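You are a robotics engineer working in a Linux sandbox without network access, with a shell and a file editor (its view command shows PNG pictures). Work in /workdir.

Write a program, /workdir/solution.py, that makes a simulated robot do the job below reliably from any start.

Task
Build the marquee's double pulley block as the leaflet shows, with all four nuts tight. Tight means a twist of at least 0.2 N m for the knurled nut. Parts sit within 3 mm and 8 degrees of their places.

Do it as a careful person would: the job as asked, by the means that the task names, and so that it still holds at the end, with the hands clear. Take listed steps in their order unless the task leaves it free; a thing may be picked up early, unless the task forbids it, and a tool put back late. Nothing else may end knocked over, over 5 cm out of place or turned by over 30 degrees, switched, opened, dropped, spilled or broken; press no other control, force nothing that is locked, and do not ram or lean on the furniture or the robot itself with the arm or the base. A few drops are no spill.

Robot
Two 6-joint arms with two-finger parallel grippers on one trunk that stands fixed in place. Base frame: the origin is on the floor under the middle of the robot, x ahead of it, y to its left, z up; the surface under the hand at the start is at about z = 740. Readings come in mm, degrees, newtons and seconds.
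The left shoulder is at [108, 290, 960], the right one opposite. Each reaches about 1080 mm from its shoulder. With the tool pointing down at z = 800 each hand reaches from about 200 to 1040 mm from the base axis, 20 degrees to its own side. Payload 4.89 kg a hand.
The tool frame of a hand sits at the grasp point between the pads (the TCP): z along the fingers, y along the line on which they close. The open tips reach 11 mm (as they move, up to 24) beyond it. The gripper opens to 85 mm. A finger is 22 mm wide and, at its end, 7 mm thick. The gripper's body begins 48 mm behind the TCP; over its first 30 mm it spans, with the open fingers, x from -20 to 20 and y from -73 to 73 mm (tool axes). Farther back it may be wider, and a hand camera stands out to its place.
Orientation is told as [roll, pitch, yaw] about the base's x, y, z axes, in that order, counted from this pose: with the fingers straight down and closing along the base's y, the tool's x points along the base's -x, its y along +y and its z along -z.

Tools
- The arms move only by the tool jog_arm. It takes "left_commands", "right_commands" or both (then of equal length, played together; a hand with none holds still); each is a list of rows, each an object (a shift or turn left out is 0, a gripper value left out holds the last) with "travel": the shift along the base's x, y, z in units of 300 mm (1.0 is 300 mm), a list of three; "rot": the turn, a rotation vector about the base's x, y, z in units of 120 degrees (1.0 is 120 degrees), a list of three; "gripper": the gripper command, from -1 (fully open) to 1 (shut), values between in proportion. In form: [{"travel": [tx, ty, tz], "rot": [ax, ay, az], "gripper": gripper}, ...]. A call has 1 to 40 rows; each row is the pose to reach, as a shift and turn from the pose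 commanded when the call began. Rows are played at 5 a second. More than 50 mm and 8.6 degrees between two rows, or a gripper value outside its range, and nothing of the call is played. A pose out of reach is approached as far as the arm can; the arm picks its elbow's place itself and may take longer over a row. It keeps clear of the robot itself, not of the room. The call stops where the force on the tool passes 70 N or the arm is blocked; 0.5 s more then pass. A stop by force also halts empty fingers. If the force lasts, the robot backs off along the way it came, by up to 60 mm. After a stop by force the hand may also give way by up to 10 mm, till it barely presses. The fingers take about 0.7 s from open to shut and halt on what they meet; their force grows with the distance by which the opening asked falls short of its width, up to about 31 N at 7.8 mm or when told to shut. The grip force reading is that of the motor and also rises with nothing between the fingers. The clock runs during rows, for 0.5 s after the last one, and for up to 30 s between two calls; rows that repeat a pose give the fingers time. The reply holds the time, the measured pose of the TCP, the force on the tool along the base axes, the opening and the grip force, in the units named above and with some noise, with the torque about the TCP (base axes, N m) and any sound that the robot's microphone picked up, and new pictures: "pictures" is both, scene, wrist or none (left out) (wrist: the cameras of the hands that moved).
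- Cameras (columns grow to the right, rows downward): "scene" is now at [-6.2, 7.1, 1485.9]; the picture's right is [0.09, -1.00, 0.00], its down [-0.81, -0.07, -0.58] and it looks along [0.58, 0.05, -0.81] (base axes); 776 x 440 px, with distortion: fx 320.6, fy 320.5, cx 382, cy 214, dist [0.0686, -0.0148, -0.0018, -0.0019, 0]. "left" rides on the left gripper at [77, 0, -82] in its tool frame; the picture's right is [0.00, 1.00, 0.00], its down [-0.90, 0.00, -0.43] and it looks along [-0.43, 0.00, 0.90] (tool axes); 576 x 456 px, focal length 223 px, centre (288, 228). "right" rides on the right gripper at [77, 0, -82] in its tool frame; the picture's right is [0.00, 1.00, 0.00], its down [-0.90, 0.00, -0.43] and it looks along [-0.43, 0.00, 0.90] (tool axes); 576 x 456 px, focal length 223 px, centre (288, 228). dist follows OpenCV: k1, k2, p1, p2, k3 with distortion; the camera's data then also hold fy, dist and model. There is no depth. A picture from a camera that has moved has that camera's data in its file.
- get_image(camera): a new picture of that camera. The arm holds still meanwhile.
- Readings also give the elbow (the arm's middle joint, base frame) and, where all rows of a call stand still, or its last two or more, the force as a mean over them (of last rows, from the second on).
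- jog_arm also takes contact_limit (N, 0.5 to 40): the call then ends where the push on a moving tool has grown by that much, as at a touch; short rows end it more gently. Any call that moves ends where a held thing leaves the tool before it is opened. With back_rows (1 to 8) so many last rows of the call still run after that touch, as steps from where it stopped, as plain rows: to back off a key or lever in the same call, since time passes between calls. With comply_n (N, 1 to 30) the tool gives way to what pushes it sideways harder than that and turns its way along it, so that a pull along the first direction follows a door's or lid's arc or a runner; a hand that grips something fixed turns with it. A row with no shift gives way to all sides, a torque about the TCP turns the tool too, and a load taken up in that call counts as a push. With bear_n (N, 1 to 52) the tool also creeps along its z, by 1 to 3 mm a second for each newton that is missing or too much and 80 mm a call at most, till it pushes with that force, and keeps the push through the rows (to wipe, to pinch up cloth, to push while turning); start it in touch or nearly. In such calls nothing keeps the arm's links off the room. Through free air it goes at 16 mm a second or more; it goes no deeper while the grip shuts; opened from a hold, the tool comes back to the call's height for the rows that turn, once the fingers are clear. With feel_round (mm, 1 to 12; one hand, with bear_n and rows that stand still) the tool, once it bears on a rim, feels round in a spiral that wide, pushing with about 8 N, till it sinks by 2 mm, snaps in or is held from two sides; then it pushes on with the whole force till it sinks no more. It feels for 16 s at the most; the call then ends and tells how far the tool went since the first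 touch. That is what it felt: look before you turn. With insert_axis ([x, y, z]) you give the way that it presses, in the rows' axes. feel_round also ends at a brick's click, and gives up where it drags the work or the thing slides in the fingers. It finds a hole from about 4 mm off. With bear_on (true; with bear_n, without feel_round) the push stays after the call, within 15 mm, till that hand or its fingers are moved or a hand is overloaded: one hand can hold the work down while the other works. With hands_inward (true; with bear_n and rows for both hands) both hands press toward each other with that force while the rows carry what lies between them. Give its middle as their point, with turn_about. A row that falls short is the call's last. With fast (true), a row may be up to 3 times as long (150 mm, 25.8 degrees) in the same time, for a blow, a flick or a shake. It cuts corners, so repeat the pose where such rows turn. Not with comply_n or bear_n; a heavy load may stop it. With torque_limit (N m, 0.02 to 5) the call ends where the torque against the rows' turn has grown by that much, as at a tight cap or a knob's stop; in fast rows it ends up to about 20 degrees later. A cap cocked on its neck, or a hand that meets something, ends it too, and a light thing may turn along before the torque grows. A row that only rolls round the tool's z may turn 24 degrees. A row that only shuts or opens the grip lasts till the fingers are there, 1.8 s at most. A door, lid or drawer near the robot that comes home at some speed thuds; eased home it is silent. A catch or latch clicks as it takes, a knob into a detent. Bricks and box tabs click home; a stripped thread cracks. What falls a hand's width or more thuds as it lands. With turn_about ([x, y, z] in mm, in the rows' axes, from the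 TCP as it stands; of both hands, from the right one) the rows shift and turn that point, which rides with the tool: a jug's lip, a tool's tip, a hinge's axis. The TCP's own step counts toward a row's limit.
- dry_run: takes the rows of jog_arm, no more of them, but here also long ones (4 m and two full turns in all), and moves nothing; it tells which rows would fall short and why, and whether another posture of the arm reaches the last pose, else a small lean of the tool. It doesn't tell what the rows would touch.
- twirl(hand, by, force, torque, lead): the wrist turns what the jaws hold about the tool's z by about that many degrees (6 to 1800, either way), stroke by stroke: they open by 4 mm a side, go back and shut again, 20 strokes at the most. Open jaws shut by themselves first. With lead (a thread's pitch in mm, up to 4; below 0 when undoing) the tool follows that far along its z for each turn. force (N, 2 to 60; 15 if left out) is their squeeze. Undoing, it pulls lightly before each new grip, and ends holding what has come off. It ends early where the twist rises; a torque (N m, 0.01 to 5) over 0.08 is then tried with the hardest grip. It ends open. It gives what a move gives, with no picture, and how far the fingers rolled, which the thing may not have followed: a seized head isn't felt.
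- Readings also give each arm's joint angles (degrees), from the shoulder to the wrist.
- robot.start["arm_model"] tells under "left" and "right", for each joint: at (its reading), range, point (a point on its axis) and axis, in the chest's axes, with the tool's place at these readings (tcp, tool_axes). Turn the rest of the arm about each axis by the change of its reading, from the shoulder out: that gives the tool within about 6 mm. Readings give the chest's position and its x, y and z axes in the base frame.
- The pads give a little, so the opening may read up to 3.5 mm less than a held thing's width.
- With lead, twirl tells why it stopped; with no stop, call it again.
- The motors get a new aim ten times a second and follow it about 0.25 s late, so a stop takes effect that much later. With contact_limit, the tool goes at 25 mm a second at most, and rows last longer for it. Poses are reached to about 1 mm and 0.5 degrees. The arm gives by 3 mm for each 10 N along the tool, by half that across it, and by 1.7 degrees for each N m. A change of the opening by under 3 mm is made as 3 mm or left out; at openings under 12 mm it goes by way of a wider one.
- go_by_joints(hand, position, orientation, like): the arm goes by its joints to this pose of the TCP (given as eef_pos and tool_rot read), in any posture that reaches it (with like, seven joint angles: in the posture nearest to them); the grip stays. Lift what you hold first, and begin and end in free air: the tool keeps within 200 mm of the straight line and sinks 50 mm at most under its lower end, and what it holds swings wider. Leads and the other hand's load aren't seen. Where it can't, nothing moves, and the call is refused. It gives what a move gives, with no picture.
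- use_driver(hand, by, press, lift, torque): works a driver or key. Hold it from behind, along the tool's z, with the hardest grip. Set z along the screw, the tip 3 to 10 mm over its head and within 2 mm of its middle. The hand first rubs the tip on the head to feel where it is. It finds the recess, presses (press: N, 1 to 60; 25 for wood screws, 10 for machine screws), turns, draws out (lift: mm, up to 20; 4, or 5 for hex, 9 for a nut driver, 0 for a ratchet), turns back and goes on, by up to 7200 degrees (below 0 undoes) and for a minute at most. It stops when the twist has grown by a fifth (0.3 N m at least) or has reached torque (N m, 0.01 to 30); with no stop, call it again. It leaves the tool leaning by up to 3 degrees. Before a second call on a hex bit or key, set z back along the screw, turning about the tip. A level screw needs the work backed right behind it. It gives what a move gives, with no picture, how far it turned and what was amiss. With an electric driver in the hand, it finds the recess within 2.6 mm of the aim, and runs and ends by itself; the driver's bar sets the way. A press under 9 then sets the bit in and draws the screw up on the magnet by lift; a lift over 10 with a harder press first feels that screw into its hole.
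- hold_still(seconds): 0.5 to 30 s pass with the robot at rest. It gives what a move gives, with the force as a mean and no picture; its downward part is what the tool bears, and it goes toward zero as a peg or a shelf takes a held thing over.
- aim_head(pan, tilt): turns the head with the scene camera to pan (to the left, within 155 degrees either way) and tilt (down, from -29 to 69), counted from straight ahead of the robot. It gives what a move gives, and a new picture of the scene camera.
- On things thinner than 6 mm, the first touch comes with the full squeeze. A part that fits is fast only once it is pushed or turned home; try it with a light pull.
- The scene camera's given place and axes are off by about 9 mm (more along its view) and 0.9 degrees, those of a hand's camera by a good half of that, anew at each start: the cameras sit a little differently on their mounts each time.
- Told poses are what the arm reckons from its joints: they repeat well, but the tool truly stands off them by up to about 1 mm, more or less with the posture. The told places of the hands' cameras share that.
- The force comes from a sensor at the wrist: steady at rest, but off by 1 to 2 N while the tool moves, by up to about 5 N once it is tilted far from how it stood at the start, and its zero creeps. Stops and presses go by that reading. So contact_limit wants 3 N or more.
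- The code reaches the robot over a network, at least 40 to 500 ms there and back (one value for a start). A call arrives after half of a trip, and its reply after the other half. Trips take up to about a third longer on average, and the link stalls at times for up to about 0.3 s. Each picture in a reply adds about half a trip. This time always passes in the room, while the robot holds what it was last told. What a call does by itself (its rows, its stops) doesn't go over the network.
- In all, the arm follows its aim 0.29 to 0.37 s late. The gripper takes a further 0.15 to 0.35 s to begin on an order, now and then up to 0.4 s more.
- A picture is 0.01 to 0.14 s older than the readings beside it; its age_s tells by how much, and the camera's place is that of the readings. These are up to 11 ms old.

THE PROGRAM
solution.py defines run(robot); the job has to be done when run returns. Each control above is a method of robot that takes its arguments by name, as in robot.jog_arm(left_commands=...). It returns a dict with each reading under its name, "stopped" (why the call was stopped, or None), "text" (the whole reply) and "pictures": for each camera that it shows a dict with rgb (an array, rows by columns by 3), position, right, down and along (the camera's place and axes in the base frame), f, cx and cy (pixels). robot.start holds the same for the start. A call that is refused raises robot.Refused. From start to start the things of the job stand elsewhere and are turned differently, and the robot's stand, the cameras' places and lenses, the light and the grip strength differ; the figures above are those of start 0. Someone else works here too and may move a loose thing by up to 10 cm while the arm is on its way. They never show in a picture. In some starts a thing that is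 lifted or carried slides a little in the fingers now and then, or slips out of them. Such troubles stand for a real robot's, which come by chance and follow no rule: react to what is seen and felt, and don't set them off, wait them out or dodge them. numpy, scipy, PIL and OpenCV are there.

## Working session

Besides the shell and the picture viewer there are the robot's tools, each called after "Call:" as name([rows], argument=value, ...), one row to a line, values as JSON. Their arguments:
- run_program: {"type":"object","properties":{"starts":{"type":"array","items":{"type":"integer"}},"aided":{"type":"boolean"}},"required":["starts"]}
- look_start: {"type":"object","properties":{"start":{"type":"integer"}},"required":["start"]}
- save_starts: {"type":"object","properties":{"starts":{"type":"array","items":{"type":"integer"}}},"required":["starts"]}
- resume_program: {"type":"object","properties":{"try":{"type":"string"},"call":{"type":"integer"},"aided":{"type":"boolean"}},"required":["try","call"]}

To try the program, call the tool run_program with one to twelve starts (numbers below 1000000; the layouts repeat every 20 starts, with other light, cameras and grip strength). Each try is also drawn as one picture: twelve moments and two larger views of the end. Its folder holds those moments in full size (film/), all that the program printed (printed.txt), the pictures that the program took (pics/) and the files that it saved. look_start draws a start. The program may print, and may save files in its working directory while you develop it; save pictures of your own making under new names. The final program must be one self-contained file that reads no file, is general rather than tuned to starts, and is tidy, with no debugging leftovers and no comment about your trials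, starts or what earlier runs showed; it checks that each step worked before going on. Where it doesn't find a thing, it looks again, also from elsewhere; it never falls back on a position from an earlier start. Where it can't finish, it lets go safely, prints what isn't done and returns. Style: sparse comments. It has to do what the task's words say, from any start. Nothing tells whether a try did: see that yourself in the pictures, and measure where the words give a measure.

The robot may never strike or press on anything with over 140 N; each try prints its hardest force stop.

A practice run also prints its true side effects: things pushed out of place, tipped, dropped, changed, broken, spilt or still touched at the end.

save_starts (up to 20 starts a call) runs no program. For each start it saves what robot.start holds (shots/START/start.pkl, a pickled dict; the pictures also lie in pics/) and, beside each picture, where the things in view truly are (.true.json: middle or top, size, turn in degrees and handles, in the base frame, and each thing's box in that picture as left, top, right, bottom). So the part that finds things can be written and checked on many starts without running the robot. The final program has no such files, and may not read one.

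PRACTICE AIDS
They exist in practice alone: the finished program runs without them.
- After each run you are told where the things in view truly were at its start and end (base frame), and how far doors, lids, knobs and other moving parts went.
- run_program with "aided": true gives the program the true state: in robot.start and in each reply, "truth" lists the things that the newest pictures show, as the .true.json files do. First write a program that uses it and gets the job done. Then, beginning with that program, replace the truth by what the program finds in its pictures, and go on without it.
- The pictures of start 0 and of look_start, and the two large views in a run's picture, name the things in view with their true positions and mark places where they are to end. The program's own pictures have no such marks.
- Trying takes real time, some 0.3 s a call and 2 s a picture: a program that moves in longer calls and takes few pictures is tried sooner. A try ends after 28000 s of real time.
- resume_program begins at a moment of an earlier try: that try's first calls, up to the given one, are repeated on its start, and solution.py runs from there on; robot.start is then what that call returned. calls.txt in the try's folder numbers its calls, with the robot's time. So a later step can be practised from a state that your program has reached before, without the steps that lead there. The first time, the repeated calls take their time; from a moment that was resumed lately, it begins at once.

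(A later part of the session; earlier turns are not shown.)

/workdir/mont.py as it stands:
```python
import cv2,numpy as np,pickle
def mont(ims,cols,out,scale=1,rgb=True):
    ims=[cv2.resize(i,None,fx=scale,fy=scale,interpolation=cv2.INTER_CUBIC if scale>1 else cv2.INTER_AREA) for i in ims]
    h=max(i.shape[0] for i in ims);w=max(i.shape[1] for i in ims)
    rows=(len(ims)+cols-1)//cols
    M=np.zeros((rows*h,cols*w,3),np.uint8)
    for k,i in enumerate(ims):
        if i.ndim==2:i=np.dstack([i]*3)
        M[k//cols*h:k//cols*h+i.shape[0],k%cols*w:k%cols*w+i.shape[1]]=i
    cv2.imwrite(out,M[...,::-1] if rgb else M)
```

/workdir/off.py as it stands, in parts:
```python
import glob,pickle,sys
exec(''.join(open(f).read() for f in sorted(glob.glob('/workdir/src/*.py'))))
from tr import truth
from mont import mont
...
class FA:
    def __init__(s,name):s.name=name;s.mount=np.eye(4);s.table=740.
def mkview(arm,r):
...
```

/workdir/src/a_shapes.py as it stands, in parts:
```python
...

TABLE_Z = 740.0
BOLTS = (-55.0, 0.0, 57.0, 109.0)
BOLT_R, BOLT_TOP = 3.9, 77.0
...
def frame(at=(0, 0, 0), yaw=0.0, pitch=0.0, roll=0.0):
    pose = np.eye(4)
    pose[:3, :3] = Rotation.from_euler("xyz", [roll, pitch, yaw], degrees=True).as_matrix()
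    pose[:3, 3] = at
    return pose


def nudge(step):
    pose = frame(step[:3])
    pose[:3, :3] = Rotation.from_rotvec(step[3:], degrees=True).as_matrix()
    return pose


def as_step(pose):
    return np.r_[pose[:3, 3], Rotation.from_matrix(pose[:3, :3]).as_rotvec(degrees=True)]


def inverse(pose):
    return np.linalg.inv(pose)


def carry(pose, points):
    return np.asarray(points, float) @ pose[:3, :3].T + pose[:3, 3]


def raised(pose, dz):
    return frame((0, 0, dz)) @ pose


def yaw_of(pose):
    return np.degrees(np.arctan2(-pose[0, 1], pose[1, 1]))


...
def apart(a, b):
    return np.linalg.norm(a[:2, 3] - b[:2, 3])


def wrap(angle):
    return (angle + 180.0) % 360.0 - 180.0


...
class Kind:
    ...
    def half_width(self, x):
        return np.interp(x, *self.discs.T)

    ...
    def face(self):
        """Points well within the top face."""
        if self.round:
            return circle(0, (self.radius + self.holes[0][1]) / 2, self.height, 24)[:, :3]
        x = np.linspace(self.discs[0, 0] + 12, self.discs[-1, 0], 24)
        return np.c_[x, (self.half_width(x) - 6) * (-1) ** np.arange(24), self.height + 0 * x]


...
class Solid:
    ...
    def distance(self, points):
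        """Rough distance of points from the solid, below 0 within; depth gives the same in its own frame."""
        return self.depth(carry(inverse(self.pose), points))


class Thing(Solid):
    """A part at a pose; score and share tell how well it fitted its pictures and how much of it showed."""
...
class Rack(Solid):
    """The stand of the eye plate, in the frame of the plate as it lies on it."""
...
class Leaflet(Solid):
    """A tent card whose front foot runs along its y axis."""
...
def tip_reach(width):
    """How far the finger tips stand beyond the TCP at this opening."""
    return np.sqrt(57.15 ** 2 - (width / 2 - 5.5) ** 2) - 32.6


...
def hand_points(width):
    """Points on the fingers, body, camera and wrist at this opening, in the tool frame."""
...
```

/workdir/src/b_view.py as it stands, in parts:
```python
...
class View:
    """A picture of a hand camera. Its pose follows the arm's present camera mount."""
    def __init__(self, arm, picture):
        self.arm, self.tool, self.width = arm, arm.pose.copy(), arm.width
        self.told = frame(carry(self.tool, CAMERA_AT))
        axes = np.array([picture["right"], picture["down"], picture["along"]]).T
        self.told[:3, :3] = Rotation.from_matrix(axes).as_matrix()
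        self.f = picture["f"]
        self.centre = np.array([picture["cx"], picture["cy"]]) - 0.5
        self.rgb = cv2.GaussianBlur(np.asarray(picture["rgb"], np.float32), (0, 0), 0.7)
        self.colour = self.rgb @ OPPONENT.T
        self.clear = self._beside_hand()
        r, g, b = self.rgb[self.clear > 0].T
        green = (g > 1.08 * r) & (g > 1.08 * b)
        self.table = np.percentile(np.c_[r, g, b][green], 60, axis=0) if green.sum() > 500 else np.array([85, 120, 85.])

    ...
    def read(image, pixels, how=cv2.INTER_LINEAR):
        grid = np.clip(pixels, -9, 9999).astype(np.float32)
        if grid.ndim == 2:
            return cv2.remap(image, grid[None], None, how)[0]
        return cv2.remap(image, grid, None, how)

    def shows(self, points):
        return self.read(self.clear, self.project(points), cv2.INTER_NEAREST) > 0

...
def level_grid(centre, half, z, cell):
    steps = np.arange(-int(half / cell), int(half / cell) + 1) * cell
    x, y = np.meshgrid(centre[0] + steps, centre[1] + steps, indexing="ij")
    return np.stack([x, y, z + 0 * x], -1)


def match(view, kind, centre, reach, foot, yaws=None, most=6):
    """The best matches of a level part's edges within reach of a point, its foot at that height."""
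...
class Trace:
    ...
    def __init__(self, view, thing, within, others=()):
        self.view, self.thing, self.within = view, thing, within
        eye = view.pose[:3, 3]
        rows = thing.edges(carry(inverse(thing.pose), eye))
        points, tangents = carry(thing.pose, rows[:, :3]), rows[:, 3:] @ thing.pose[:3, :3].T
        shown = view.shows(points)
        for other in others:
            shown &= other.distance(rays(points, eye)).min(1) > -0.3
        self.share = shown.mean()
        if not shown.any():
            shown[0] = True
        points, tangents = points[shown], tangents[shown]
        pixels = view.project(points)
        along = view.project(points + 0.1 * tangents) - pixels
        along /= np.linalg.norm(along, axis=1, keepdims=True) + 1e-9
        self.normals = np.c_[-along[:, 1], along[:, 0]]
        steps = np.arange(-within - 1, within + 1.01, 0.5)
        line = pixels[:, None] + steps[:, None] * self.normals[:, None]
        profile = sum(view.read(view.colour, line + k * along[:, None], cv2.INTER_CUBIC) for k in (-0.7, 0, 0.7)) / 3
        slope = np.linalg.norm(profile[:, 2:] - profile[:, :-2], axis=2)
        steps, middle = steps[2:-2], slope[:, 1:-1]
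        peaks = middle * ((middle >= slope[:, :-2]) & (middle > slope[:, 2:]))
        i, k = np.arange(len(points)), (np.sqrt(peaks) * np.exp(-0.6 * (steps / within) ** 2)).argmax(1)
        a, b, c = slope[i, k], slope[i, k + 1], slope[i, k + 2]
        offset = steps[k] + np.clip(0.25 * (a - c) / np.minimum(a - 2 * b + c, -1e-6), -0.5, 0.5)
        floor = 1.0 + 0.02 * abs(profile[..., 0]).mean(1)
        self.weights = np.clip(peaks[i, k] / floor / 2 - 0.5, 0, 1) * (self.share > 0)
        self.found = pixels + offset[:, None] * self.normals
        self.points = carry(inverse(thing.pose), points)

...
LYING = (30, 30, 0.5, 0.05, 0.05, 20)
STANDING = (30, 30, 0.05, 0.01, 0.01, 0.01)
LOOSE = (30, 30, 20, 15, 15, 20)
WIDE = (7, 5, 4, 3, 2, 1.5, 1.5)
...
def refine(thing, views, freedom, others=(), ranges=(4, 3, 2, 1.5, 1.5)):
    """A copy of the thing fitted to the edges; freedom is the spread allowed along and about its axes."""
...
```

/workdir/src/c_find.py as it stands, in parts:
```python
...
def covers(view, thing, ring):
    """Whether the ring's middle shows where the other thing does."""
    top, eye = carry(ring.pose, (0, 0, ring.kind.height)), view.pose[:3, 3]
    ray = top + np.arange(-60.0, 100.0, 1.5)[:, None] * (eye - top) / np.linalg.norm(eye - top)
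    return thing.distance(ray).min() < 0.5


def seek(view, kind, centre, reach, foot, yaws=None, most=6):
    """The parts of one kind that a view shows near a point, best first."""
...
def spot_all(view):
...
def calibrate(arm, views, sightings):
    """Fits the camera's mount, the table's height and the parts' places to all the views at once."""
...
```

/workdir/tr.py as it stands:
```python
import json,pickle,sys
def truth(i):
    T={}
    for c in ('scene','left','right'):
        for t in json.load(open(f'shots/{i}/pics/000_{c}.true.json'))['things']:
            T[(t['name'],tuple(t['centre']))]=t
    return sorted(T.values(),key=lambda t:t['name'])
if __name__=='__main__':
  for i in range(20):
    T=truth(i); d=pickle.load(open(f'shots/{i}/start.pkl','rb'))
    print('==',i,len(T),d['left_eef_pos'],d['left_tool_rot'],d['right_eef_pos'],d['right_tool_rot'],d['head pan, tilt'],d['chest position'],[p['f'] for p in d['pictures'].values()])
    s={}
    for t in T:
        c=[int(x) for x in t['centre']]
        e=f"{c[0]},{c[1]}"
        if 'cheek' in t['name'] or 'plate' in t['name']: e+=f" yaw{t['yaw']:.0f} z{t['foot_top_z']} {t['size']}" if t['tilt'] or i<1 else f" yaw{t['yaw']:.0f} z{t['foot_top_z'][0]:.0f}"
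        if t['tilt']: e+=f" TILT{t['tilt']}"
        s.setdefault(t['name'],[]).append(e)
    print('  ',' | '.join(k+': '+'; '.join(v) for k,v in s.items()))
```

View /tmp/a.png

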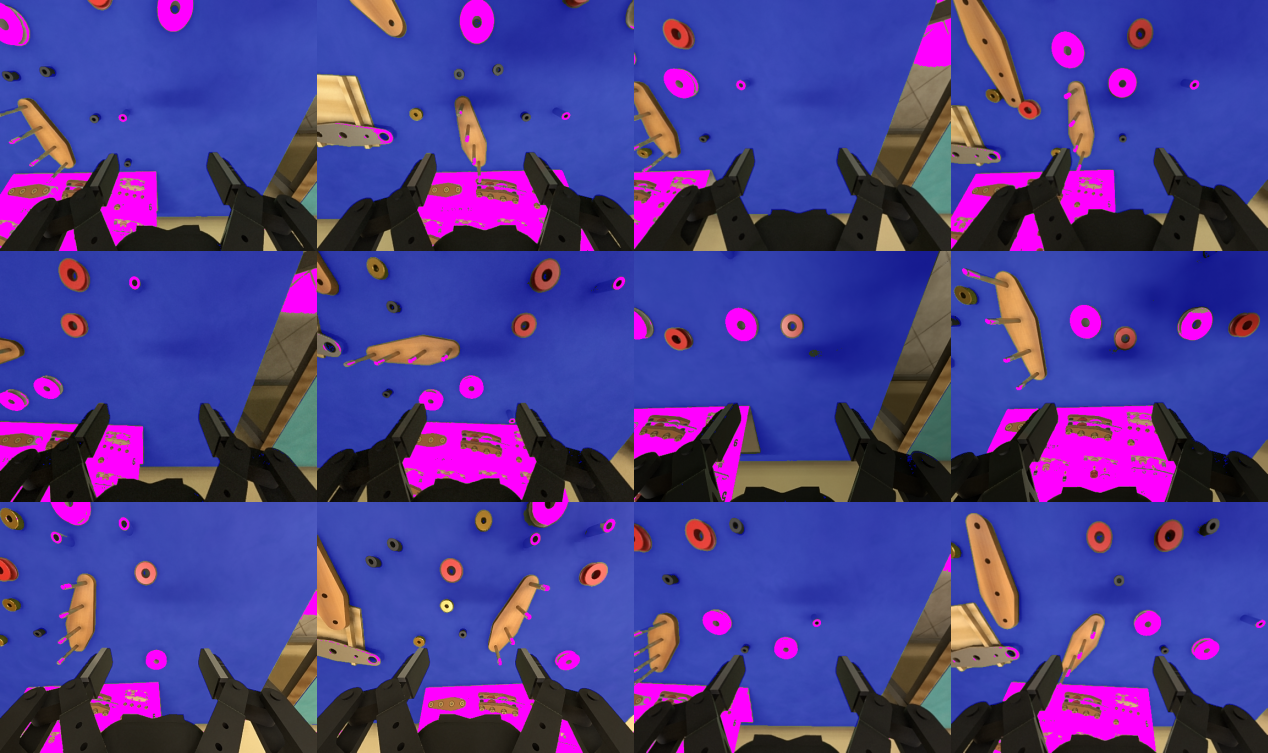

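```bash
cd /workdir && git init -q 2>/dev/null; mv src/d_arm.py src/e_arm.py && cat > src/d_bench.py <<'E'
# ---------------------------------------------------------------- the table and what is on it

def is_bare(tint):
    return (abs(tint[..., 1]) < 0.11) & (abs(tint[..., 2] + 0.03) < 0.14)


def is_gone(view, thing):
    points = carry(thing.pose, thing.kind.face())
    return np.mean(view.shows(points) & is_bare(view.tint(points))) > 0.75


class Floor:
    """A map of where the table has been seen bare."""
    CELL = 4.0

    def __init__(self):
        self.grid = level_grid((600, 0), 800, TABLE_Z, self.CELL)[70:-70]
        self.bare = np.zeros(self.grid.shape[:2], bool)
        self.white = self.bare.copy()

    def add(self, view):
        eye = view.pose[:3, 3]
        steep = np.linalg.norm(self.grid[..., :2] - eye[:2], axis=-1) < 1.7 * (eye[2] - TABLE_Z)
        shown, tint = steep & view.shows(self.grid), view.tint(self.grid)
        self.bare |= ndimage.binary_opening(shown & is_bare(tint))
        self.white |= shown & (tint[..., 0] > -0.1) & (abs(tint[..., 1] - 0.28) < 0.17) & (tint[..., 2] > 0.05)

    def leaflet(self):
        """The leaflet, from the longest straight border between the bare table and white; or None."""
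        border = self.grid[self.bare & ndimage.binary_dilation(self.white & ~self.bare, iterations=2)]
        best = (0, 0.0, None)
        for yaw in np.arange(-60.0, 60.0, 0.5):
            turned = carry(frame(yaw=-yaw), border)
            counts, limits = np.histogram(turned[:, 0], np.arange(0.0, 1300.0, 2.0))
            counts = np.convolve(counts, np.ones(5), "same")
            if counts.max() > best[0]:
                best = (counts.max(), yaw, turned[abs(turned[:, 0] - limits[counts.argmax()] - 1) < 6])
        count, yaw, foot = best
        if count < 60:
            return None
        low, high = foot[:, 1].min(), foot[:, 1].max()
        unseen = max(0.0, 420 - (high - low))
        pose = frame(yaw=yaw) @ frame((foot[:, 0].mean() + 3, (low + high) / 2, TABLE_Z))
        return Leaflet(pose, (high - low) / 2 + unseen + 5)

    def room(self, solids):
        """For each cell, how far the free table reaches round it."""
        free = self.bare.copy()
        for solid in solids:
            for height in (3, 18):
                free &= solid.distance(self.grid + (0, 0, height)) > 1
        return ndimage.distance_transform_edt(free) * self.CELL

    def lookup(self, values, points):
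        cells = ((points[..., :2] - self.grid[0, 0, :2]) / self.CELL).round().astype(int)
        cells = np.clip(cells, 0, np.array(values.shape) - 1)
        return values[cells[..., 0], cells[..., 1]]


class Bench:
    """What is known to stand on the table."""

    def __init__(self):
        self.floor, self.loose = Floor(), []
        self.block = self.rack = self.leaflet = None

    def solids(self, but=None):
        return [s for s in [self.block, self.rack, self.leaflet] + self.loose if s and s is not but]

    def all_of(self, kind):
        return [thing for thing in self.loose if thing.kind is kind]

    def forget(self, thing):
        self.loose = [other for other in self.loose if other is not thing]

    def enter(self, seen, view=None):
        middle = carry(seen.pose, (0, 0, seen.kind.height / 2))
        if self.leaflet and self.leaflet.distance(middle) < 0:
            return
        if seen.kind is BASE:
            self.block = self.block or seen
            return
        if self.block and not seen.kind.round and apart(self.block.pose, seen.pose) < 45:
            return
        same = [t for t in self.all_of(seen.kind) if not seen.kind.round or apart(t.pose, seen.pose) < 15]
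        if same:
            same[0].pose = seen.pose
        elif not seen.kind.round or not any(covers(view, s, seen) if view else s.distance(middle) < 0
                                            for s in self.solids()):
            self.loose.append(seen)
        if seen.kind is PLATE and not self.rack and seen.pose[2, 3] > TABLE_Z + 8:
            self.rack = Rack(frame((*seen.pose[:2, 3], TABLE_Z + 16), yaw_of(seen.pose)))

    def update(self, view):
        self.floor.add(view)
        self.loose = [thing for thing in self.loose if not is_gone(view, thing)]
        for seen in spot_all(view):
            if not (self.block and covers(view, self.block, seen)):
                self.enter(seen, view)

    def locate_block(self, views, others=()):
        """Fits the block to the views, seeking it afresh if it has been moved. Tells whether it was found."""
        table = views[0].arm.table
        top = [p for p in [Thing(BASE, np.eye(4))] + self.block.parts if not p.kind.round][-1]

        def guesses():
            yield self.block.pose
            for rough in match(views[0], top.kind, self.block.pose[:2, 3], 150, table + top.pose[2, 3], most=3):
                yield rough.pose

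        for guess in guesses():
            fit = refine(self.block.at(frame((*guess[:2, 3], table), yaw_of(guess))), views, LYING, others, WIDE)
            log("block", fit.pose[:3, 3], yaw_of(fit.pose), "q", fit.score, fit.share)  # DEV
            if fit.score > 0.6 and fit.share > 0.25:
                self.block = fit
                return True
        return False


E
cat > src/e_arm.py <<'E'
# ---------------------------------------------------------------- arms

class Trouble(Exception):
    """A step didn't work out."""


class Arm:
    def __init__(self, robot, name):
        self.robot, self.name = robot, name
        self.side = 1 if name == "left" else -1
        self.shoulder = np.array([60.0, 420.0 * self.side])
        self.home = frame((400, 520 * self.side, 1020)) @ DOWN
        self.mount, self.table = np.eye(4), TABLE_Z
        self.held = None
        self.note(robot.start)

    def note(self, reply):
        roll, pitch, yaw = reply[self.name + "_tool_rot"]
        self.pose = frame(reply[self.name + "_eef_pos"], yaw, pitch, roll) @ DOWN
        self.force = np.array(reply.get(self.name + "_mean force", reply[self.name + "_contact_force"]), float)
        self.moment = np.array(reply[self.name + "_moment"], float)
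        self.width = reply[self.name + "_grip_width"]
        self.stopped = reply["stopped"]
        return reply

    def load(self):
        """The held part, whose own pose is in the tool frame, as it stands in the base frame."""
        return self.held.at(self.pose @ self.held.pose)

    def stretch(self, point):
        return np.linalg.norm(point[..., :2] - self.shoulder, axis=-1)

    def reaches(self, point, spare=0.0):
        return (self.stretch(point) > 265 + spare) & (self.stretch(point) < 880 - spare)

    def within_reach(self, pose):
        out, pose = self.stretch(pose[:3, 3]), pose.copy()
        pose[:2, 3] = self.shoulder + (pose[:2, 3] - self.shoulder) * np.clip(out, 270, 875) / out
        return pose

    def easy_yaw(self, point):
        """The yaw at which the wrist stands in the middle of its range."""
        dx, dy = point[:2] - self.shoulder
        return np.degrees(np.arctan2(dy, dx) + self.side * np.arcsin(min(1.0, 133 / np.hypot(dx, dy))))

    def twist(self, pose):
        return wrap(yaw_of(pose) - self.easy_yaw(pose[:3, 3]))

    def go(self, *poses, width=None, stride=45.0, rest=0, **options):
        """Moves in straight lines through the poses, then stands for rest rows."""
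        path, last = [], self.pose
        for pose in poses:
            shift = pose[:3, 3] - last[:3, 3]
            turn = as_step(pose @ inverse(last))[3:]
            count = max(1, int(np.ceil(max(np.linalg.norm(shift) / stride, np.linalg.norm(turn) / 7.8))))
            for part in np.arange(1, count + 1) / count:
                between = nudge(np.r_[0, 0, 0, part * turn]) @ last
                between[:3, 3] = last[:3, 3] + part * shift
                path.append(between)
            last = pose
        path += [last] * (rest if poses else max(rest, 1))
        while path:
            rows = [{"travel": ((pose - self.pose)[:3, 3] / 300).tolist(),
                     "rot": (as_step(pose @ inverse(self.pose))[3:] / 120).tolist()} for pose in path[:22]]
            if width is not None:
                rows[0]["gripper"] = float(np.clip(1 - width / 42.5, -1, 1))
            self.note(self.robot.jog_arm(**{self.name + "_commands": rows}, **options))
            path = [] if self.stopped else path[22:]

    def travel(self, goal, height, **options):
        """Goes up to a height, across, with the wrist turning within its range, and to the goal."""
        start, end = self.pose[:3, 3], goal[:3, 3]
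        yaws = [self.easy_yaw(pose[:3, 3]) + self.twist(pose) for pose in (self.pose, goal)]
        start, end = np.r_[start[:2], max(height, start[2])], np.r_[end[:2], max(height, end[2])]
        way = [raised(self.pose, start[2] - self.pose[2, 3])] * bool(start[2] > self.pose[2, 3] + 1)
        count = int(max(abs(yaws[1] - yaws[0]) / 90, np.linalg.norm(end - start) / 180)) + 1
        for part in np.arange(1, count) / count:
            way.append(self.within_reach(frame(start + part * (end - start), np.interp(part, (0, 1), yaws)) @ DOWN))
        way += [raised(goal, end[2] - goal[2, 3])] * bool(end[2] > goal[2, 3] + 1)
        self.go(*way, goal, rest=2, **options)
        if np.linalg.norm((goal - self.pose)[:3, 3]) > 12:
            raise Trouble(f"the {self.name} hand was stopped on its way ({self.stopped})")

    def settle(self, goal, within=0.35):
        for _ in range(3):
            if apart(goal, self.pose) < within and np.linalg.norm(as_step(goal @ inverse(self.pose))[3:]) < 0.7 * within:
                return
            self.go(goal, rest=2)

    def lower(self, goal, limit, stride=5.0):
        """Goes down to the goal unless the hand meets something. Gives the force that it then bears."""
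        free = self.force[2]
        for _ in range(5):
            self.go(goal, stride=stride, rest=2, contact_limit=limit)
            if not self.stopped or self.force[2] - free > limit / 2 or self.pose[2, 3] < goal[2, 3] + 1:
                break
        return self.force[2] - free

    def look(self):
        return View(self, self.robot.get_image(camera=self.name)["pictures"][self.name])


E
cat > src/f_build.py <<'E'
# ---------------------------------------------------------------- the job

# part, bolt, height of its foot over that of the block
STEPS = [(SLEEVE, 1, 12.0), (SLEEVE, 2, 12.0),
         (LARGE, 1, 12.0), (SMALL, 2, 12.0), (SPACER, 0, 12.0), (SPACER, 3, 12.0), (PLATE, 1, 28.7),
         (LARGE, 1, 32.7), (SMALL, 2, 32.7), (SPACER, 0, 32.7), (SPACER, 3, 32.7), (CHEEK, 1, 49.4),
         (NUT, 1, 61.4), (NUT, 2, 61.4), (NUT, 0, 61.4), (NUT, 3, 61.4)]
SLEEVE_TOP = 48.2
PITCH, TORQUE = 1.25, 0.35
CRUISE = TABLE_Z + 130


def grip_width(kind, x=0.0):
    """The opening with the 22 mm wide pads centred at x."""
    return 2 * kind.half_width(np.clip(0.0, x - 11, x + 11))


def grips_on(kind, spare=0.0):
    """Tool poses in the part's frame; spare is the free height under the part."""
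    if kind.round:
        z = tip_reach(grip_width(kind)) + max(2.5, kind.height - 16)
        return [frame((0, 0, z), yaw) @ DOWN for yaw in range(0, 360, 10)]
    tips = max(1.2 - spare, kind.height - 10)
    places = (0, -8, 8, 25, 40) if kind is PLATE else (8, 0, -8, 25, 40)
    return [frame((x, 0, tip_reach(grip_width(kind, x)) + tips), yaw) @ DOWN for x in places for yaw in (0, 180)]


class Builder:
    def __init__(self, robot):
        self.robot, self.bench = robot, Bench()
        self.arms = [Arm(robot, "left"), Arm(robot, "right")]

    def park(self, arm):
        if np.linalg.norm((arm.pose - arm.home)[:3, 3]) > 15:
            arm.travel(arm.home, CRUISE + 20)

    def move(self, arm, goal, **options):
        for other in self.arms:
            if other is not arm:
                self.park(other)
        arm.travel(goal, CRUISE, **options)

    def look_from(self, arm, at, yaw=0.0, pitch=0.0):
        pose = arm.within_reach(frame(at, yaw, pitch) @ DOWN)
        leaflet = self.bench.leaflet
        while leaflet and leaflet.distance(carry(pose, hand_points(85))).min() < 20:
            pose = frame(-20 * leaflet.pose[:3, 0]) @ pose
        self.move(arm, pose, width=None if arm.held else 85)
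        return arm.look()

    # -------- looking round

    def survey(self, arm):
        bench, side = self.bench, arm.side
        views = [self.look_from(arm, (x, y * side, TABLE_Z + 190), pitch=pitch)
                 for x, y, pitch in ((380, 360, 12), (620, 330, -20), (620, 60, -20), (380, 80, 12))]
        for view in views:
            bench.floor.add(view)
        bench.leaflet = bench.floor.leaflet()
        sightings = [(view, thing) for view in views for thing in spot_all(view)]
        if not sightings:
            raise Trouble("no parts are to be seen")
        x, y = np.median([thing.pose[:2, 3] for _, thing in sightings], 0)
        at = np.array([np.clip(x, 420, 560), side * np.clip(side * y, 0, 300), TABLE_Z + 160])
        for turn in (-100, 0, 100):
            views.append(self.look_from(arm, at, arm.easy_yaw(at) + turn))
            sightings += [(views[-1], thing) for thing in spot_all(views[-1])]
        things = calibrate(arm, views, sightings)
        log("CAL", arm.name, as_step(arm.mount), arm.table, len(things))  # DEV
        return views, things

    def take_stock(self):
        bench = self.bench
        surveys = [self.survey(arm) for arm in self.arms[::-1]]
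        views = [view for own, _ in surveys for view in own]
        bench.floor = Floor()
        for view in views:
            bench.floor.add(view)
        bench.leaflet = bench.floor.leaflet()
        things = [thing for _, own in surveys for thing in own]
        for thing in sorted(things, key=lambda t: (t.kind is not BASE, t.kind.round, -t.score)):
            bench.enter(thing)
        for view in views:
            bench.update(view)
        if not bench.block:
            self.search(lambda: bench.block)
        if not bench.block:
            raise Trouble("the bolted cheek isn't to be seen")

    def search(self, found, near=None):
        """Looks over the table, nearest to a point first, until found() holds."""
        spots = [np.array([x, y, TABLE_Z + 150]) for y in range(-480, 600, 150)
                 for x in (330, 500, 670)[::1 if y % 300 < 150 else -1]]
        if near is not None:
            round_it = [np.r_[near[:2] + step, TABLE_Z + 150] for step in ((40, 0), (0, 90), (0, -90), (130, 0), (-70, 0))]
            spots = round_it + spots
        for at in spots:
            arm = min(self.arms, key=lambda a: a.stretch(at) - 150 * (apart(a.pose, a.home) > 15))
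            self.bench.update(self.look_from(arm, at))
            if found():
                return

    # -------- planning

    def rate(self, arm, tool, width, solids):
        """How good a pose of the hand is: its clearance in mm, up to 8, less a little for strain."""
        if not arm.reaches(tool[:3, 3]) or abs(arm.twist(tool)) > 160:
            return -np.inf
        points = carry(tool, hand_points(width))
        near = [s for s in solids if s.distance(tool[:3, 3]) < 150]
        clearance = min([8.0] + [s.distance(points).min() for s in near])
        strain = abs(arm.twist(tool)) / 100 + max(0.0, abs(arm.stretch(tool[:3, 3]) - 560) - 230) / 30
        return clearance - strain

    def ratings(self, arm, kind, pose, grips, solids):
        return np.array([self.rate(arm, pose @ grip, grip_width(kind, grip[0, 3]) + 10, solids)
                         - 0.3 * (i // 2) * (not kind.round) for i, grip in enumerate(grips)])

    def plan(self, thing, goal, arms):
        """The best (rating, arm, grip) to take a thing and bring it to the goal."""
        kind, plans = thing.kind, []
        for arm in arms:
            grips = grips_on(kind, thing.pose[2, 3] - arm.table)
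            taking = self.ratings(arm, kind, thing.pose, grips, self.bench.solids(but=thing))
            laying = self.ratings(arm, kind, goal, grips, self.bench.solids(but=thing))
            laying = laying.max() if kind.round else laying
            both = np.minimum(taking, laying) + 0.2 * (taking + laying)
            plans.append((both.max(), arm, grips[both.argmax()]))
        return max(plans, key=lambda p: p[0])

    def choose(self, kind, goal):
        bench = self.bench
        if not bench.all_of(kind):
            self.search(lambda: bench.all_of(kind))
        if not bench.all_of(kind):
            raise Trouble(f"no {kind.name} is to be seen")
        plans = [(*self.plan(thing, goal, self.arms), thing) for thing in bench.all_of(kind)]
        rating, arm, _, thing = max(plans, key=lambda p: p[0] + (apart(p[1].pose, p[1].home) > 15))
        log("plans", [(round(float(p[0]), 1), p[1].name, p[3].pose[:3, 3]) for p in plans])  # DEV
        if rating == -np.inf:
            raise Trouble(f"no hand can bring a {kind.name} to its place")
        return arm, thing

    # -------- taking

    def find_again(self, view, thing, reach):
        kind = thing.kind
        if kind.round:
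            found = seek(view, kind, thing.pose[:2, 3], reach, view.arm.table)
        else:
            found = [t for t in [refine(thing, [view], LOOSE, self.bench.solids(but=thing)[:1], WIDE)] if t.score > 0.65]
        if not found:
            self.bench.forget(thing)
            self.bench.update(view)
            raise Trouble(f"the {kind.name} is no longer where it was seen")
        log("found", kind.name, as_step(found[0].pose), found[0].score, found[0].share)  # DEV
        thing.pose = found[0].pose

    def take(self, arm, thing, goal):
        kind, bench = thing.kind, self.bench
        grip = self.plan(thing, goal, [arm])[2]
        over = frame((*(thing.pose @ grip)[:2, 3], CRUISE), yaw_of(thing.pose @ grip)) @ DOWN
        self.move(arm, over, width=min(85, grip_width(kind) + 30))
        view = arm.look()
        bench.update(view)
        self.find_again(view, thing, 20)
        rating, _, grip = self.plan(thing, goal, [arm])
        width = grip_width(kind, grip[0, 3])
        back = frame((0, 0, -24))
        self.move(arm, thing.pose @ grip @ back, width=width + (10 if rating > 0 else 6))
        self.find_again(arm.look(), thing, 8)
        grasp = thing.pose @ grip
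        arm.settle(grasp @ back, 0.8)
        arm.lower(grasp, 6)
        if arm.pose[2, 3] > grasp[2, 3] + 1.5:
            raise Trouble(f"the fingers met something beside the {kind.name}")
        arm.go(width=0)
        arm.go(rest=2)
        bench.forget(thing)
        arm.held = thing.at(inverse(arm.pose) @ thing.pose)
        if abs(arm.width - width + 0.5) > 2.5:
            raise Trouble(f"the fingers closed to {arm.width:.1f} mm on what should be a {kind.name}")
        self.measure_held(arm, [arm.look()], STANDING if kind.round else LOOSE)

    def measure_held(self, arm, views, freedom):
        fits = [refine(arm.held.at(view.tool @ arm.held.pose), [view], freedom) for view in views]
        steps = [as_step(inverse(view.tool @ arm.held.pose) @ fit.pose) for view, fit in zip(views, fits)]
        log("held", as_step(DOWN @ arm.held.pose), "+", *steps, "q", *[f.score for f in fits], fits[0].share)  # DEV
        if min(fit.score for fit in fits) < 0.45:
            raise Trouble(f"the {arm.held.kind.name} doesn't sit in the fingers as it should")
        arm.held.pose = arm.held.pose @ nudge(steps[-1])
        return np.linalg.norm(steps[-1][:3])

    # -------- fitting

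    def thread_on(self, arm, part):
        """Brings the held part down over the bolts to its seat."""
        bench, kind = self.bench, part.kind
        seat, turn = part.pose[2, 3], np.eye(4)
        if kind.round:
            turns = [frame(yaw=yaw) for yaw in range(0, 360, 10)]
            tools = [bench.block.pose @ part.pose @ t @ inverse(arm.held.pose) for t in turns]
            middle = carry(bench.block.pose, (27, 0, 0))
            turn = turns[np.argmax([self.rate(arm, tool, arm.width + 10, bench.solids())
                                    - np.linalg.norm((carry(tool, CAMERA_AT) - middle)[:2]) / 50 for tool in tools])]

        def tool_at(height, shift=(0, 0)):
            pose = bench.block.pose @ raised(part.pose, height - seat) @ turn @ inverse(arm.held.pose)
            return pose @ frame((*shift, 0))

        self.move(arm, tool_at(BOLT_TOP + 25, (0, 0 if kind.round else 70)), stride=30)
        for shift in ((0, 0), (0, 0), (1.2, 0), (-1.2, 0), (0, 1.2), (0, -1.2)):
            views = []
            for side in (0,) if kind.round else (70, -70):
                arm.go(arm.within_reach(tool_at(BOLT_TOP + (8 if kind.round else 12), (0, side))), stride=25, rest=2)
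                views.append(arm.look())
            self.measure_held(arm, views, STANDING if kind.round else LOOSE)
            if not bench.locate_block(views):
                raise Trouble("the block isn't where it was")
            arm.go(tool_at(BOLT_TOP + 6, shift), tool_at(BOLT_TOP + 3, shift), stride=20, rest=2)
            arm.settle(tool_at(BOLT_TOP + 2.5, shift))
            free = arm.force[2]
            arm.go(tool_at(BOLT_TOP - 4, shift), stride=1.5, rest=2)
            log("PROBE", kind.name, shift, arm.force[2] - free)  # DEV
            if not kind.round:
                self.measure_held(arm, [arm.look()], LOOSE)
            if arm.force[2] - free < 3.5:
                break
            arm.go(raised(arm.pose, 12), stride=6)
        else:
            raise Trouble(f"the {kind.name} didn't go onto its bolt")
        goal = raised(arm.pose, seat - (BOLT_TOP - 4)) if not kind.round else tool_at(seat)
        if kind is NUT:
            goal = tool_at(BOLT_TOP - 8)
        push = arm.lower(goal, 7)
        log("SEAT", kind.name, arm.pose[2, 3] - goal[2, 3], push)  # DEV
        if kind is not NUT and arm.pose[2, 3] > goal[2, 3] + 2:
            raise Trouble(f"the {kind.name} stuck on the way down")

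    def let_go(self, arm):
        arm.go(width=arm.width + 9)
        arm.held = None
        arm.go(raised(arm.pose, max(0.0, CRUISE - arm.pose[2, 3])), rest=2, stride=30)

    def tighten(self, arm):
        arm.held = None
        for _ in range(6):
            reply = arm.note(self.robot.twirl(hand=arm.name, by=720, force=15, torque=TORQUE, lead=PITCH))
            log(reply["text"][-300:])  # DEV
            self.bench.locate_block([arm.look()])
            if reply["stopped"]:
                return

    def fit(self, kind, bolt, seat):
        bench = self.bench
        part = Thing(kind, frame((BOLTS[bolt], 0, seat)))
        log("=====", kind.name, bolt, seat)  # DEV
        goal = bench.block.pose @ part.pose
        arm, thing = self.choose(kind, goal)
        self.take(arm, thing, goal)
        self.thread_on(arm, part)
        if kind is NUT:
            self.tighten(arm)
        self.let_go(arm)
        bench.block.parts.append(part)
        view = arm.look()
        bench.locate_block([view])
        seen = refine(part.at(bench.block.pose @ part.pose), [view], STANDING if kind.round else LOOSE, [bench.block])
        log("CHECK", as_step(inverse(bench.block.pose @ part.pose) @ seen.pose), seen.score, seen.share)  # DEV


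def run(robot):
    robot = Rec(robot)  # DEV
    builder = Builder(robot)
    robot.watch(builder)  # DEV
    builder.take_stock()
    robot.stock()  # DEV
    for step in STEPS:
        builder.fit(*step)
E
python - <<'E'
s=open('/workdir/src/b_view.py').read()
s=s.replace("        self.arm, self.tool, self.width = arm, arm.pose.copy(), arm.width\n","        self.arm, self.tool, self.width, self.held = arm, arm.pose.copy(), arm.width, arm.held\n")
s=s.replace("""        for other in others:
            shown &=""","""        if view.held and thing.kind is not view.held.kind:
            others = [*others, view.held.at(view.tool @ view.held.pose)]
        for other in others:
            shown &=""")
open('/workdir/src/b_view.py','w').write(s)
s=open('/workdir/off.py').read()
s=s.replace("s.table=740.","s.table=740.;s.held=None").replace("import glob,pickle,sys\n","import glob,pickle,sys\ndef log(*a):print(*[round(float(x),2) if isinstance(x,float) else x for x in a])\n",1)
open('/workdir/off.py','w').write(s)
s=open('/workdir/src/d_bench.py').read()
s=s.replace("def locate_block(self, views, others=()):","def locate_block(self, views):").replace("views, LYING, others, WIDE)","views, LYING, ranges=WIDE)")
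open('/workdir/src/d_bench.py','w').write(s)
E
cat > rec.py <<'E'
# dev only: logs every call of the robot
import pickle,time,numpy as np,cv2
LOG=open('log.txt','a',buffering=1)
np.set_printoptions(suppress=True,precision=2,linewidth=200)
def log(*a):print(*[round(float(x),2) if isinstance(x,(float,np.floating)) else x for x in a],file=LOG)
def dump(b):
    n=b.bench;T=lambda t:t and (t.kind.name,t.pose)
    return dict(arms={a.name:(a.mount,a.table,T(a.held)) for a in b.arms},loose=[T(t) for t in n.loose],block=n.block and (n.block.pose,[T(p) for p in n.block.parts]),rack=n.rack and n.rack.pose,leaflet=n.leaflet and (n.leaflet.pose,n.leaflet.half_width),bare=np.packbits(n.floor.bare))
class Rec:
    def __init__(s,robot,n=0):
        s._r=robot;s.start=robot.start;s.Refused=robot.Refused;s.n=n;s.t0=time.time();s.f=open('calls.pkl','wb');s.b=None
    def watch(s,b):s.b=b
    def stock(s):
        n=s.b.bench
        log('STOCK',{k:sum(t.kind.name==k for t in n.loose) for k in sorted({t.kind.name for t in n.loose})},'leaflet',n.leaflet and (n.leaflet.pose[:2,3],n.leaflet.pose[1,0].round(2),round(n.leaflet.half_width)))
        im=np.dstack([n.floor.white*120,n.floor.bare*120,n.floor.bare*0]).astype(np.uint8)
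        for t in n.solids():
            for h in(3,18):im[t.distance(n.floor.grid+(0,0,h))<0,2]=255
        cv2.imwrite('floor.png',im[::-1,::-1])
    def __getattr__(s,name):
        def call(**kw):
            s.n+=1
            try:r=getattr(s._r,name)(**kw)
            except s.Refused as e:log(f'  #{s.n} REFUSED',name,e);raise
            d={k:v for k,v in r.items() if k!='pictures'}
            if name=='get_image' and s.b:d['state']=dump(s.b)
            pickle.dump((s.n,name,kw,d),s.f);s.f.flush()
            if name=='get_image':log(f'  #{s.n} pic',kw['camera']);return r
            if name=='dry_run':log(f'  #{s.n} dry',r['text']);return r
            h='left' if 'left_commands' in kw or kw.get('hand')=='left' else 'right'
            rows=kw.get(h+'_commands');o={k[:4]:v for k,v in kw.items() if 'commands' not in k and k!='hand'}
            extra=[l for l in r['text'].split('\n') if not l.startswith(('time','left_','right_','chest','head','truth','stopped'))]
            c=lambda v:','.join(f'{x:g}' for x in np.round(v,2))
            log(f"  #{s.n} {r.get('time'):.0f}s/{time.time()-s.t0:.0f} {name[:3]} {h[0]}",len(rows) if rows else '',c(np.round(np.array(rows[-1].get('travel',[0,0,0]))*300,1)) if rows else '',o or '','->',c(r[h+'_eef_pos']),c(r[h+'_tool_rot']),'F',c(r.get(h+'_mean force',r[h+'_contact_force'])),'M',c(r[h+'_moment']),'w',r[h+'_grip_width'],r['stopped'] or '',extra or '')
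            return r
        return call
E
cat > mk.py <<'E'
import glob,sys
s=''.join(open(f).read() for f in sorted(glob.glob('/workdir/src/*.py')))
if 'final' in sys.argv:s=''.join(l for l in s.splitlines(True) if '# DEV' not in l)
else:s=s.replace('\nTABLE_Z =',"\nimport sys; sys.path.insert(0, '/workdir')\nfrom rec import Rec, log\n\nTABLE_Z =",1)
open('/workdir/solution.py','w').write(s);compile(s,'s','exec')
E
python mk.py; python -m pyflakes solution.py 2>&1 | head; python - <<'E'
import pickle;d=pickle.load(open('/workdir/shots/0/start.pkl','rb'));print(d['arm_model']['left']['range'],d['arm_model']['left']['point'][0])
E
```

```text
python3.13: No module named pyflakes
[[-170.0, 170.0], [-95.0, 112.0], [0.0, 0.0], [2.0, 164.0], [-66.0, 273.0], [-170.0, 170.0], [-175.0, 175.0]] [60.0, 420.0, 0.0]
```

Call:
run_program(starts=[20,23])

```text
start 20: the program crashed; ended at 199 s after 80 calls; force stops 0; side effects: none; picture: runs/006_start20/film.png
truly, at the start (base frame, mm): bolted cheek middle [673.0, 105.0, 779.0], turned -168.0 degrees; axle sleeve middle [613.0, 302.0, 758.0], turned -6.0 degrees; axle sleeve middle [354.0, 55.0, 758.0], turned -120.0 degrees; large sheave middle [451.0, 120.0, 748.0], turned 79.0 degrees; small sheave middle [409.0, 284.0, 748.0], turned 28.0 degrees; spacer middle [757.0, 289.0, 748.0], turned 45.0 degrees; spacer middle [524.0, 160.0, 748.0], turned 23.0 degrees; large sheave middle [433.0, 405.0, 748.0], turned -89.0 degrees; small sheave middle [368.0, 161.0, 748.0], turned 121.0 degrees; spacer middle [623.0, 230.0, 748.0], turned 153.0 degrees; spacer middle [531.0, 85.0, 748.0], turned 106.0 degrees; eye plate middle [659.0, -202.0, 758.0], turned -93.0 degrees; drilled cheek middle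 [382.0, -68.0, 746.0], turned -146.0 degrees; knurled nut middle [612.0, -18.0, 747.0], turned -142.0 degrees; knurled nut middle [461.0, -236.0, 747.0], turned -84.0 degrees; knurled nut middle [357.0, -6.0, 747.0], turned 94.0 degrees
truly, at the end (base frame, mm): bolted cheek middle [673.0, 105.0, 779.0], turned -168.0 degrees; axle sleeve middle [613.0, 302.0, 758.0], turned -6.0 degrees; axle sleeve middle [354.0, 55.0, 758.0], turned -120.0 degrees; large sheave middle [451.0, 120.0, 748.0], turned 79.0 degrees; small sheave middle [409.0, 284.0, 748.0], turned 28.0 degrees; spacer middle [757.0, 289.0, 748.0], turned 45.0 degrees; spacer middle [524.0, 160.0, 748.0], turned 23.0 degrees; large sheave middle [433.0, 405.0, 748.0], turned -89.0 degrees; small sheave middle [368.0, 161.0, 748.0], turned 121.0 degrees; spacer middle [623.0, 230.0, 748.0], turned 153.0 degrees; spacer middle [531.0, 85.0, 748.0], turned 106.0 degrees; eye plate middle [659.0, -202.0, 758.0], turned -93.0 degrees; drilled cheek middle [382.0, -68.0, 746.0], turned -146.0 degrees; knurled nut middle [612.0, -18.0, 747.0], turned -142.0 degrees; knurled nut middle [461.0, -236.0, 747.0], turned -84.0 degrees; knurled nut middle [357.0, -6.0, 747.0], turned 94.0 degrees
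Traceback (most recent call last):
  File "solution.py", line 1021, in run
    builder.take_stock()
    ~~~~~~~~~~~~~~~~~~^^
  File "solution.py", line 833, in take_stock
    raise Trouble("the bolted cheek isn't to be seen")
<run_path>.Trouble: the bolted cheek isn't to be seen

start 23: the program crashed; ended at 172 s after 80 calls; force stops 0; side effects: none; picture: runs/006_start23/film.png
truly, at the start (base frame, mm): bolted cheek middle [456.0, 123.0, 779.0], turned -77.0 degrees; axle sleeve middle [436.0, 390.0, 758.0], turned 66.0 degrees; axle sleeve middle [360.0, 249.0, 758.0], turned -100.0 degrees; large sheave middle [626.0, 235.0, 748.0], turned -140.0 degrees; small sheave middle [385.0, 480.0, 748.0], turned 104.0 degrees; spacer middle [325.0, 329.0, 748.0], turned 92.0 degrees; spacer middle [374.0, 78.0, 748.0], turned 83.0 degrees; large sheave middle [654.0, 495.0, 748.0], turned 107.0 degrees; small sheave middle [556.0, 354.0, 748.0], turned -108.0 degrees; spacer middle [339.0, -47.0, 748.0], turned -11.0 degrees; spacer middle [591.0, 59.0, 748.0], turned 70.0 degrees; eye plate middle [613.0, -144.0, 758.0], turned -102.0 degrees; drilled cheek middle [326.0, -216.0, 746.0], turned 44.0 degrees; knurled nut middle [384.0, -31.0, 747.0], turned 1.0 degrees; knurled nut middle [313.0, -116.0, 747.0], turned -15.0 degrees; knurled nut middle [321.0, 13.0, 747.0], turned 166.0 degrees
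truly, at the end (base frame, mm): bolted cheek middle [456.0, 123.0, 779.0], turned -77.0 degrees; axle sleeve middle [436.0, 390.0, 758.0], turned 66.0 degrees; axle sleeve middle [360.0, 249.0, 758.0], turned -100.0 degrees; large sheave middle [626.0, 235.0, 748.0], turned -140.0 degrees; small sheave middle [385.0, 480.0, 748.0], turned 104.0 degrees; spacer middle [325.0, 329.0, 748.0], turned 92.0 degrees; spacer middle [374.0, 78.0, 748.0], turned 83.0 degrees; large sheave middle [654.0, 495.0, 748.0], turned 107.0 degrees; small sheave middle [556.0, 354.0, 748.0], turned -108.0 degrees; spacer middle [339.0, -47.0, 748.0], turned -11.0 degrees; spacer middle [591.0, 59.0, 748.0], turned 70.0 degrees; eye plate middle [613.0, -144.0, 758.0], turned -102.0 degrees; drilled cheek middle [326.0, -216.0, 746.0], turned 44.0 degrees; knurled nut middle [384.0, -31.0, 747.0], turned 1.0 degrees; knurled nut middle [313.0, -116.0, 747.0], turned -15.0 degrees; knurled nut middle [321.0, 13.0, 747.0], turned 166.0 degrees
Traceback (most recent call last):
  File "solution.py", line 1021, in run
    builder.take_stock()
    ~~~~~~~~~~~~~~~~~~^^
  File "solution.py", line 833, in take_stock
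    raise Trouble("the bolted cheek isn't to be seen")
<run_path>.Trouble: the bolted cheek isn't to be seen
```

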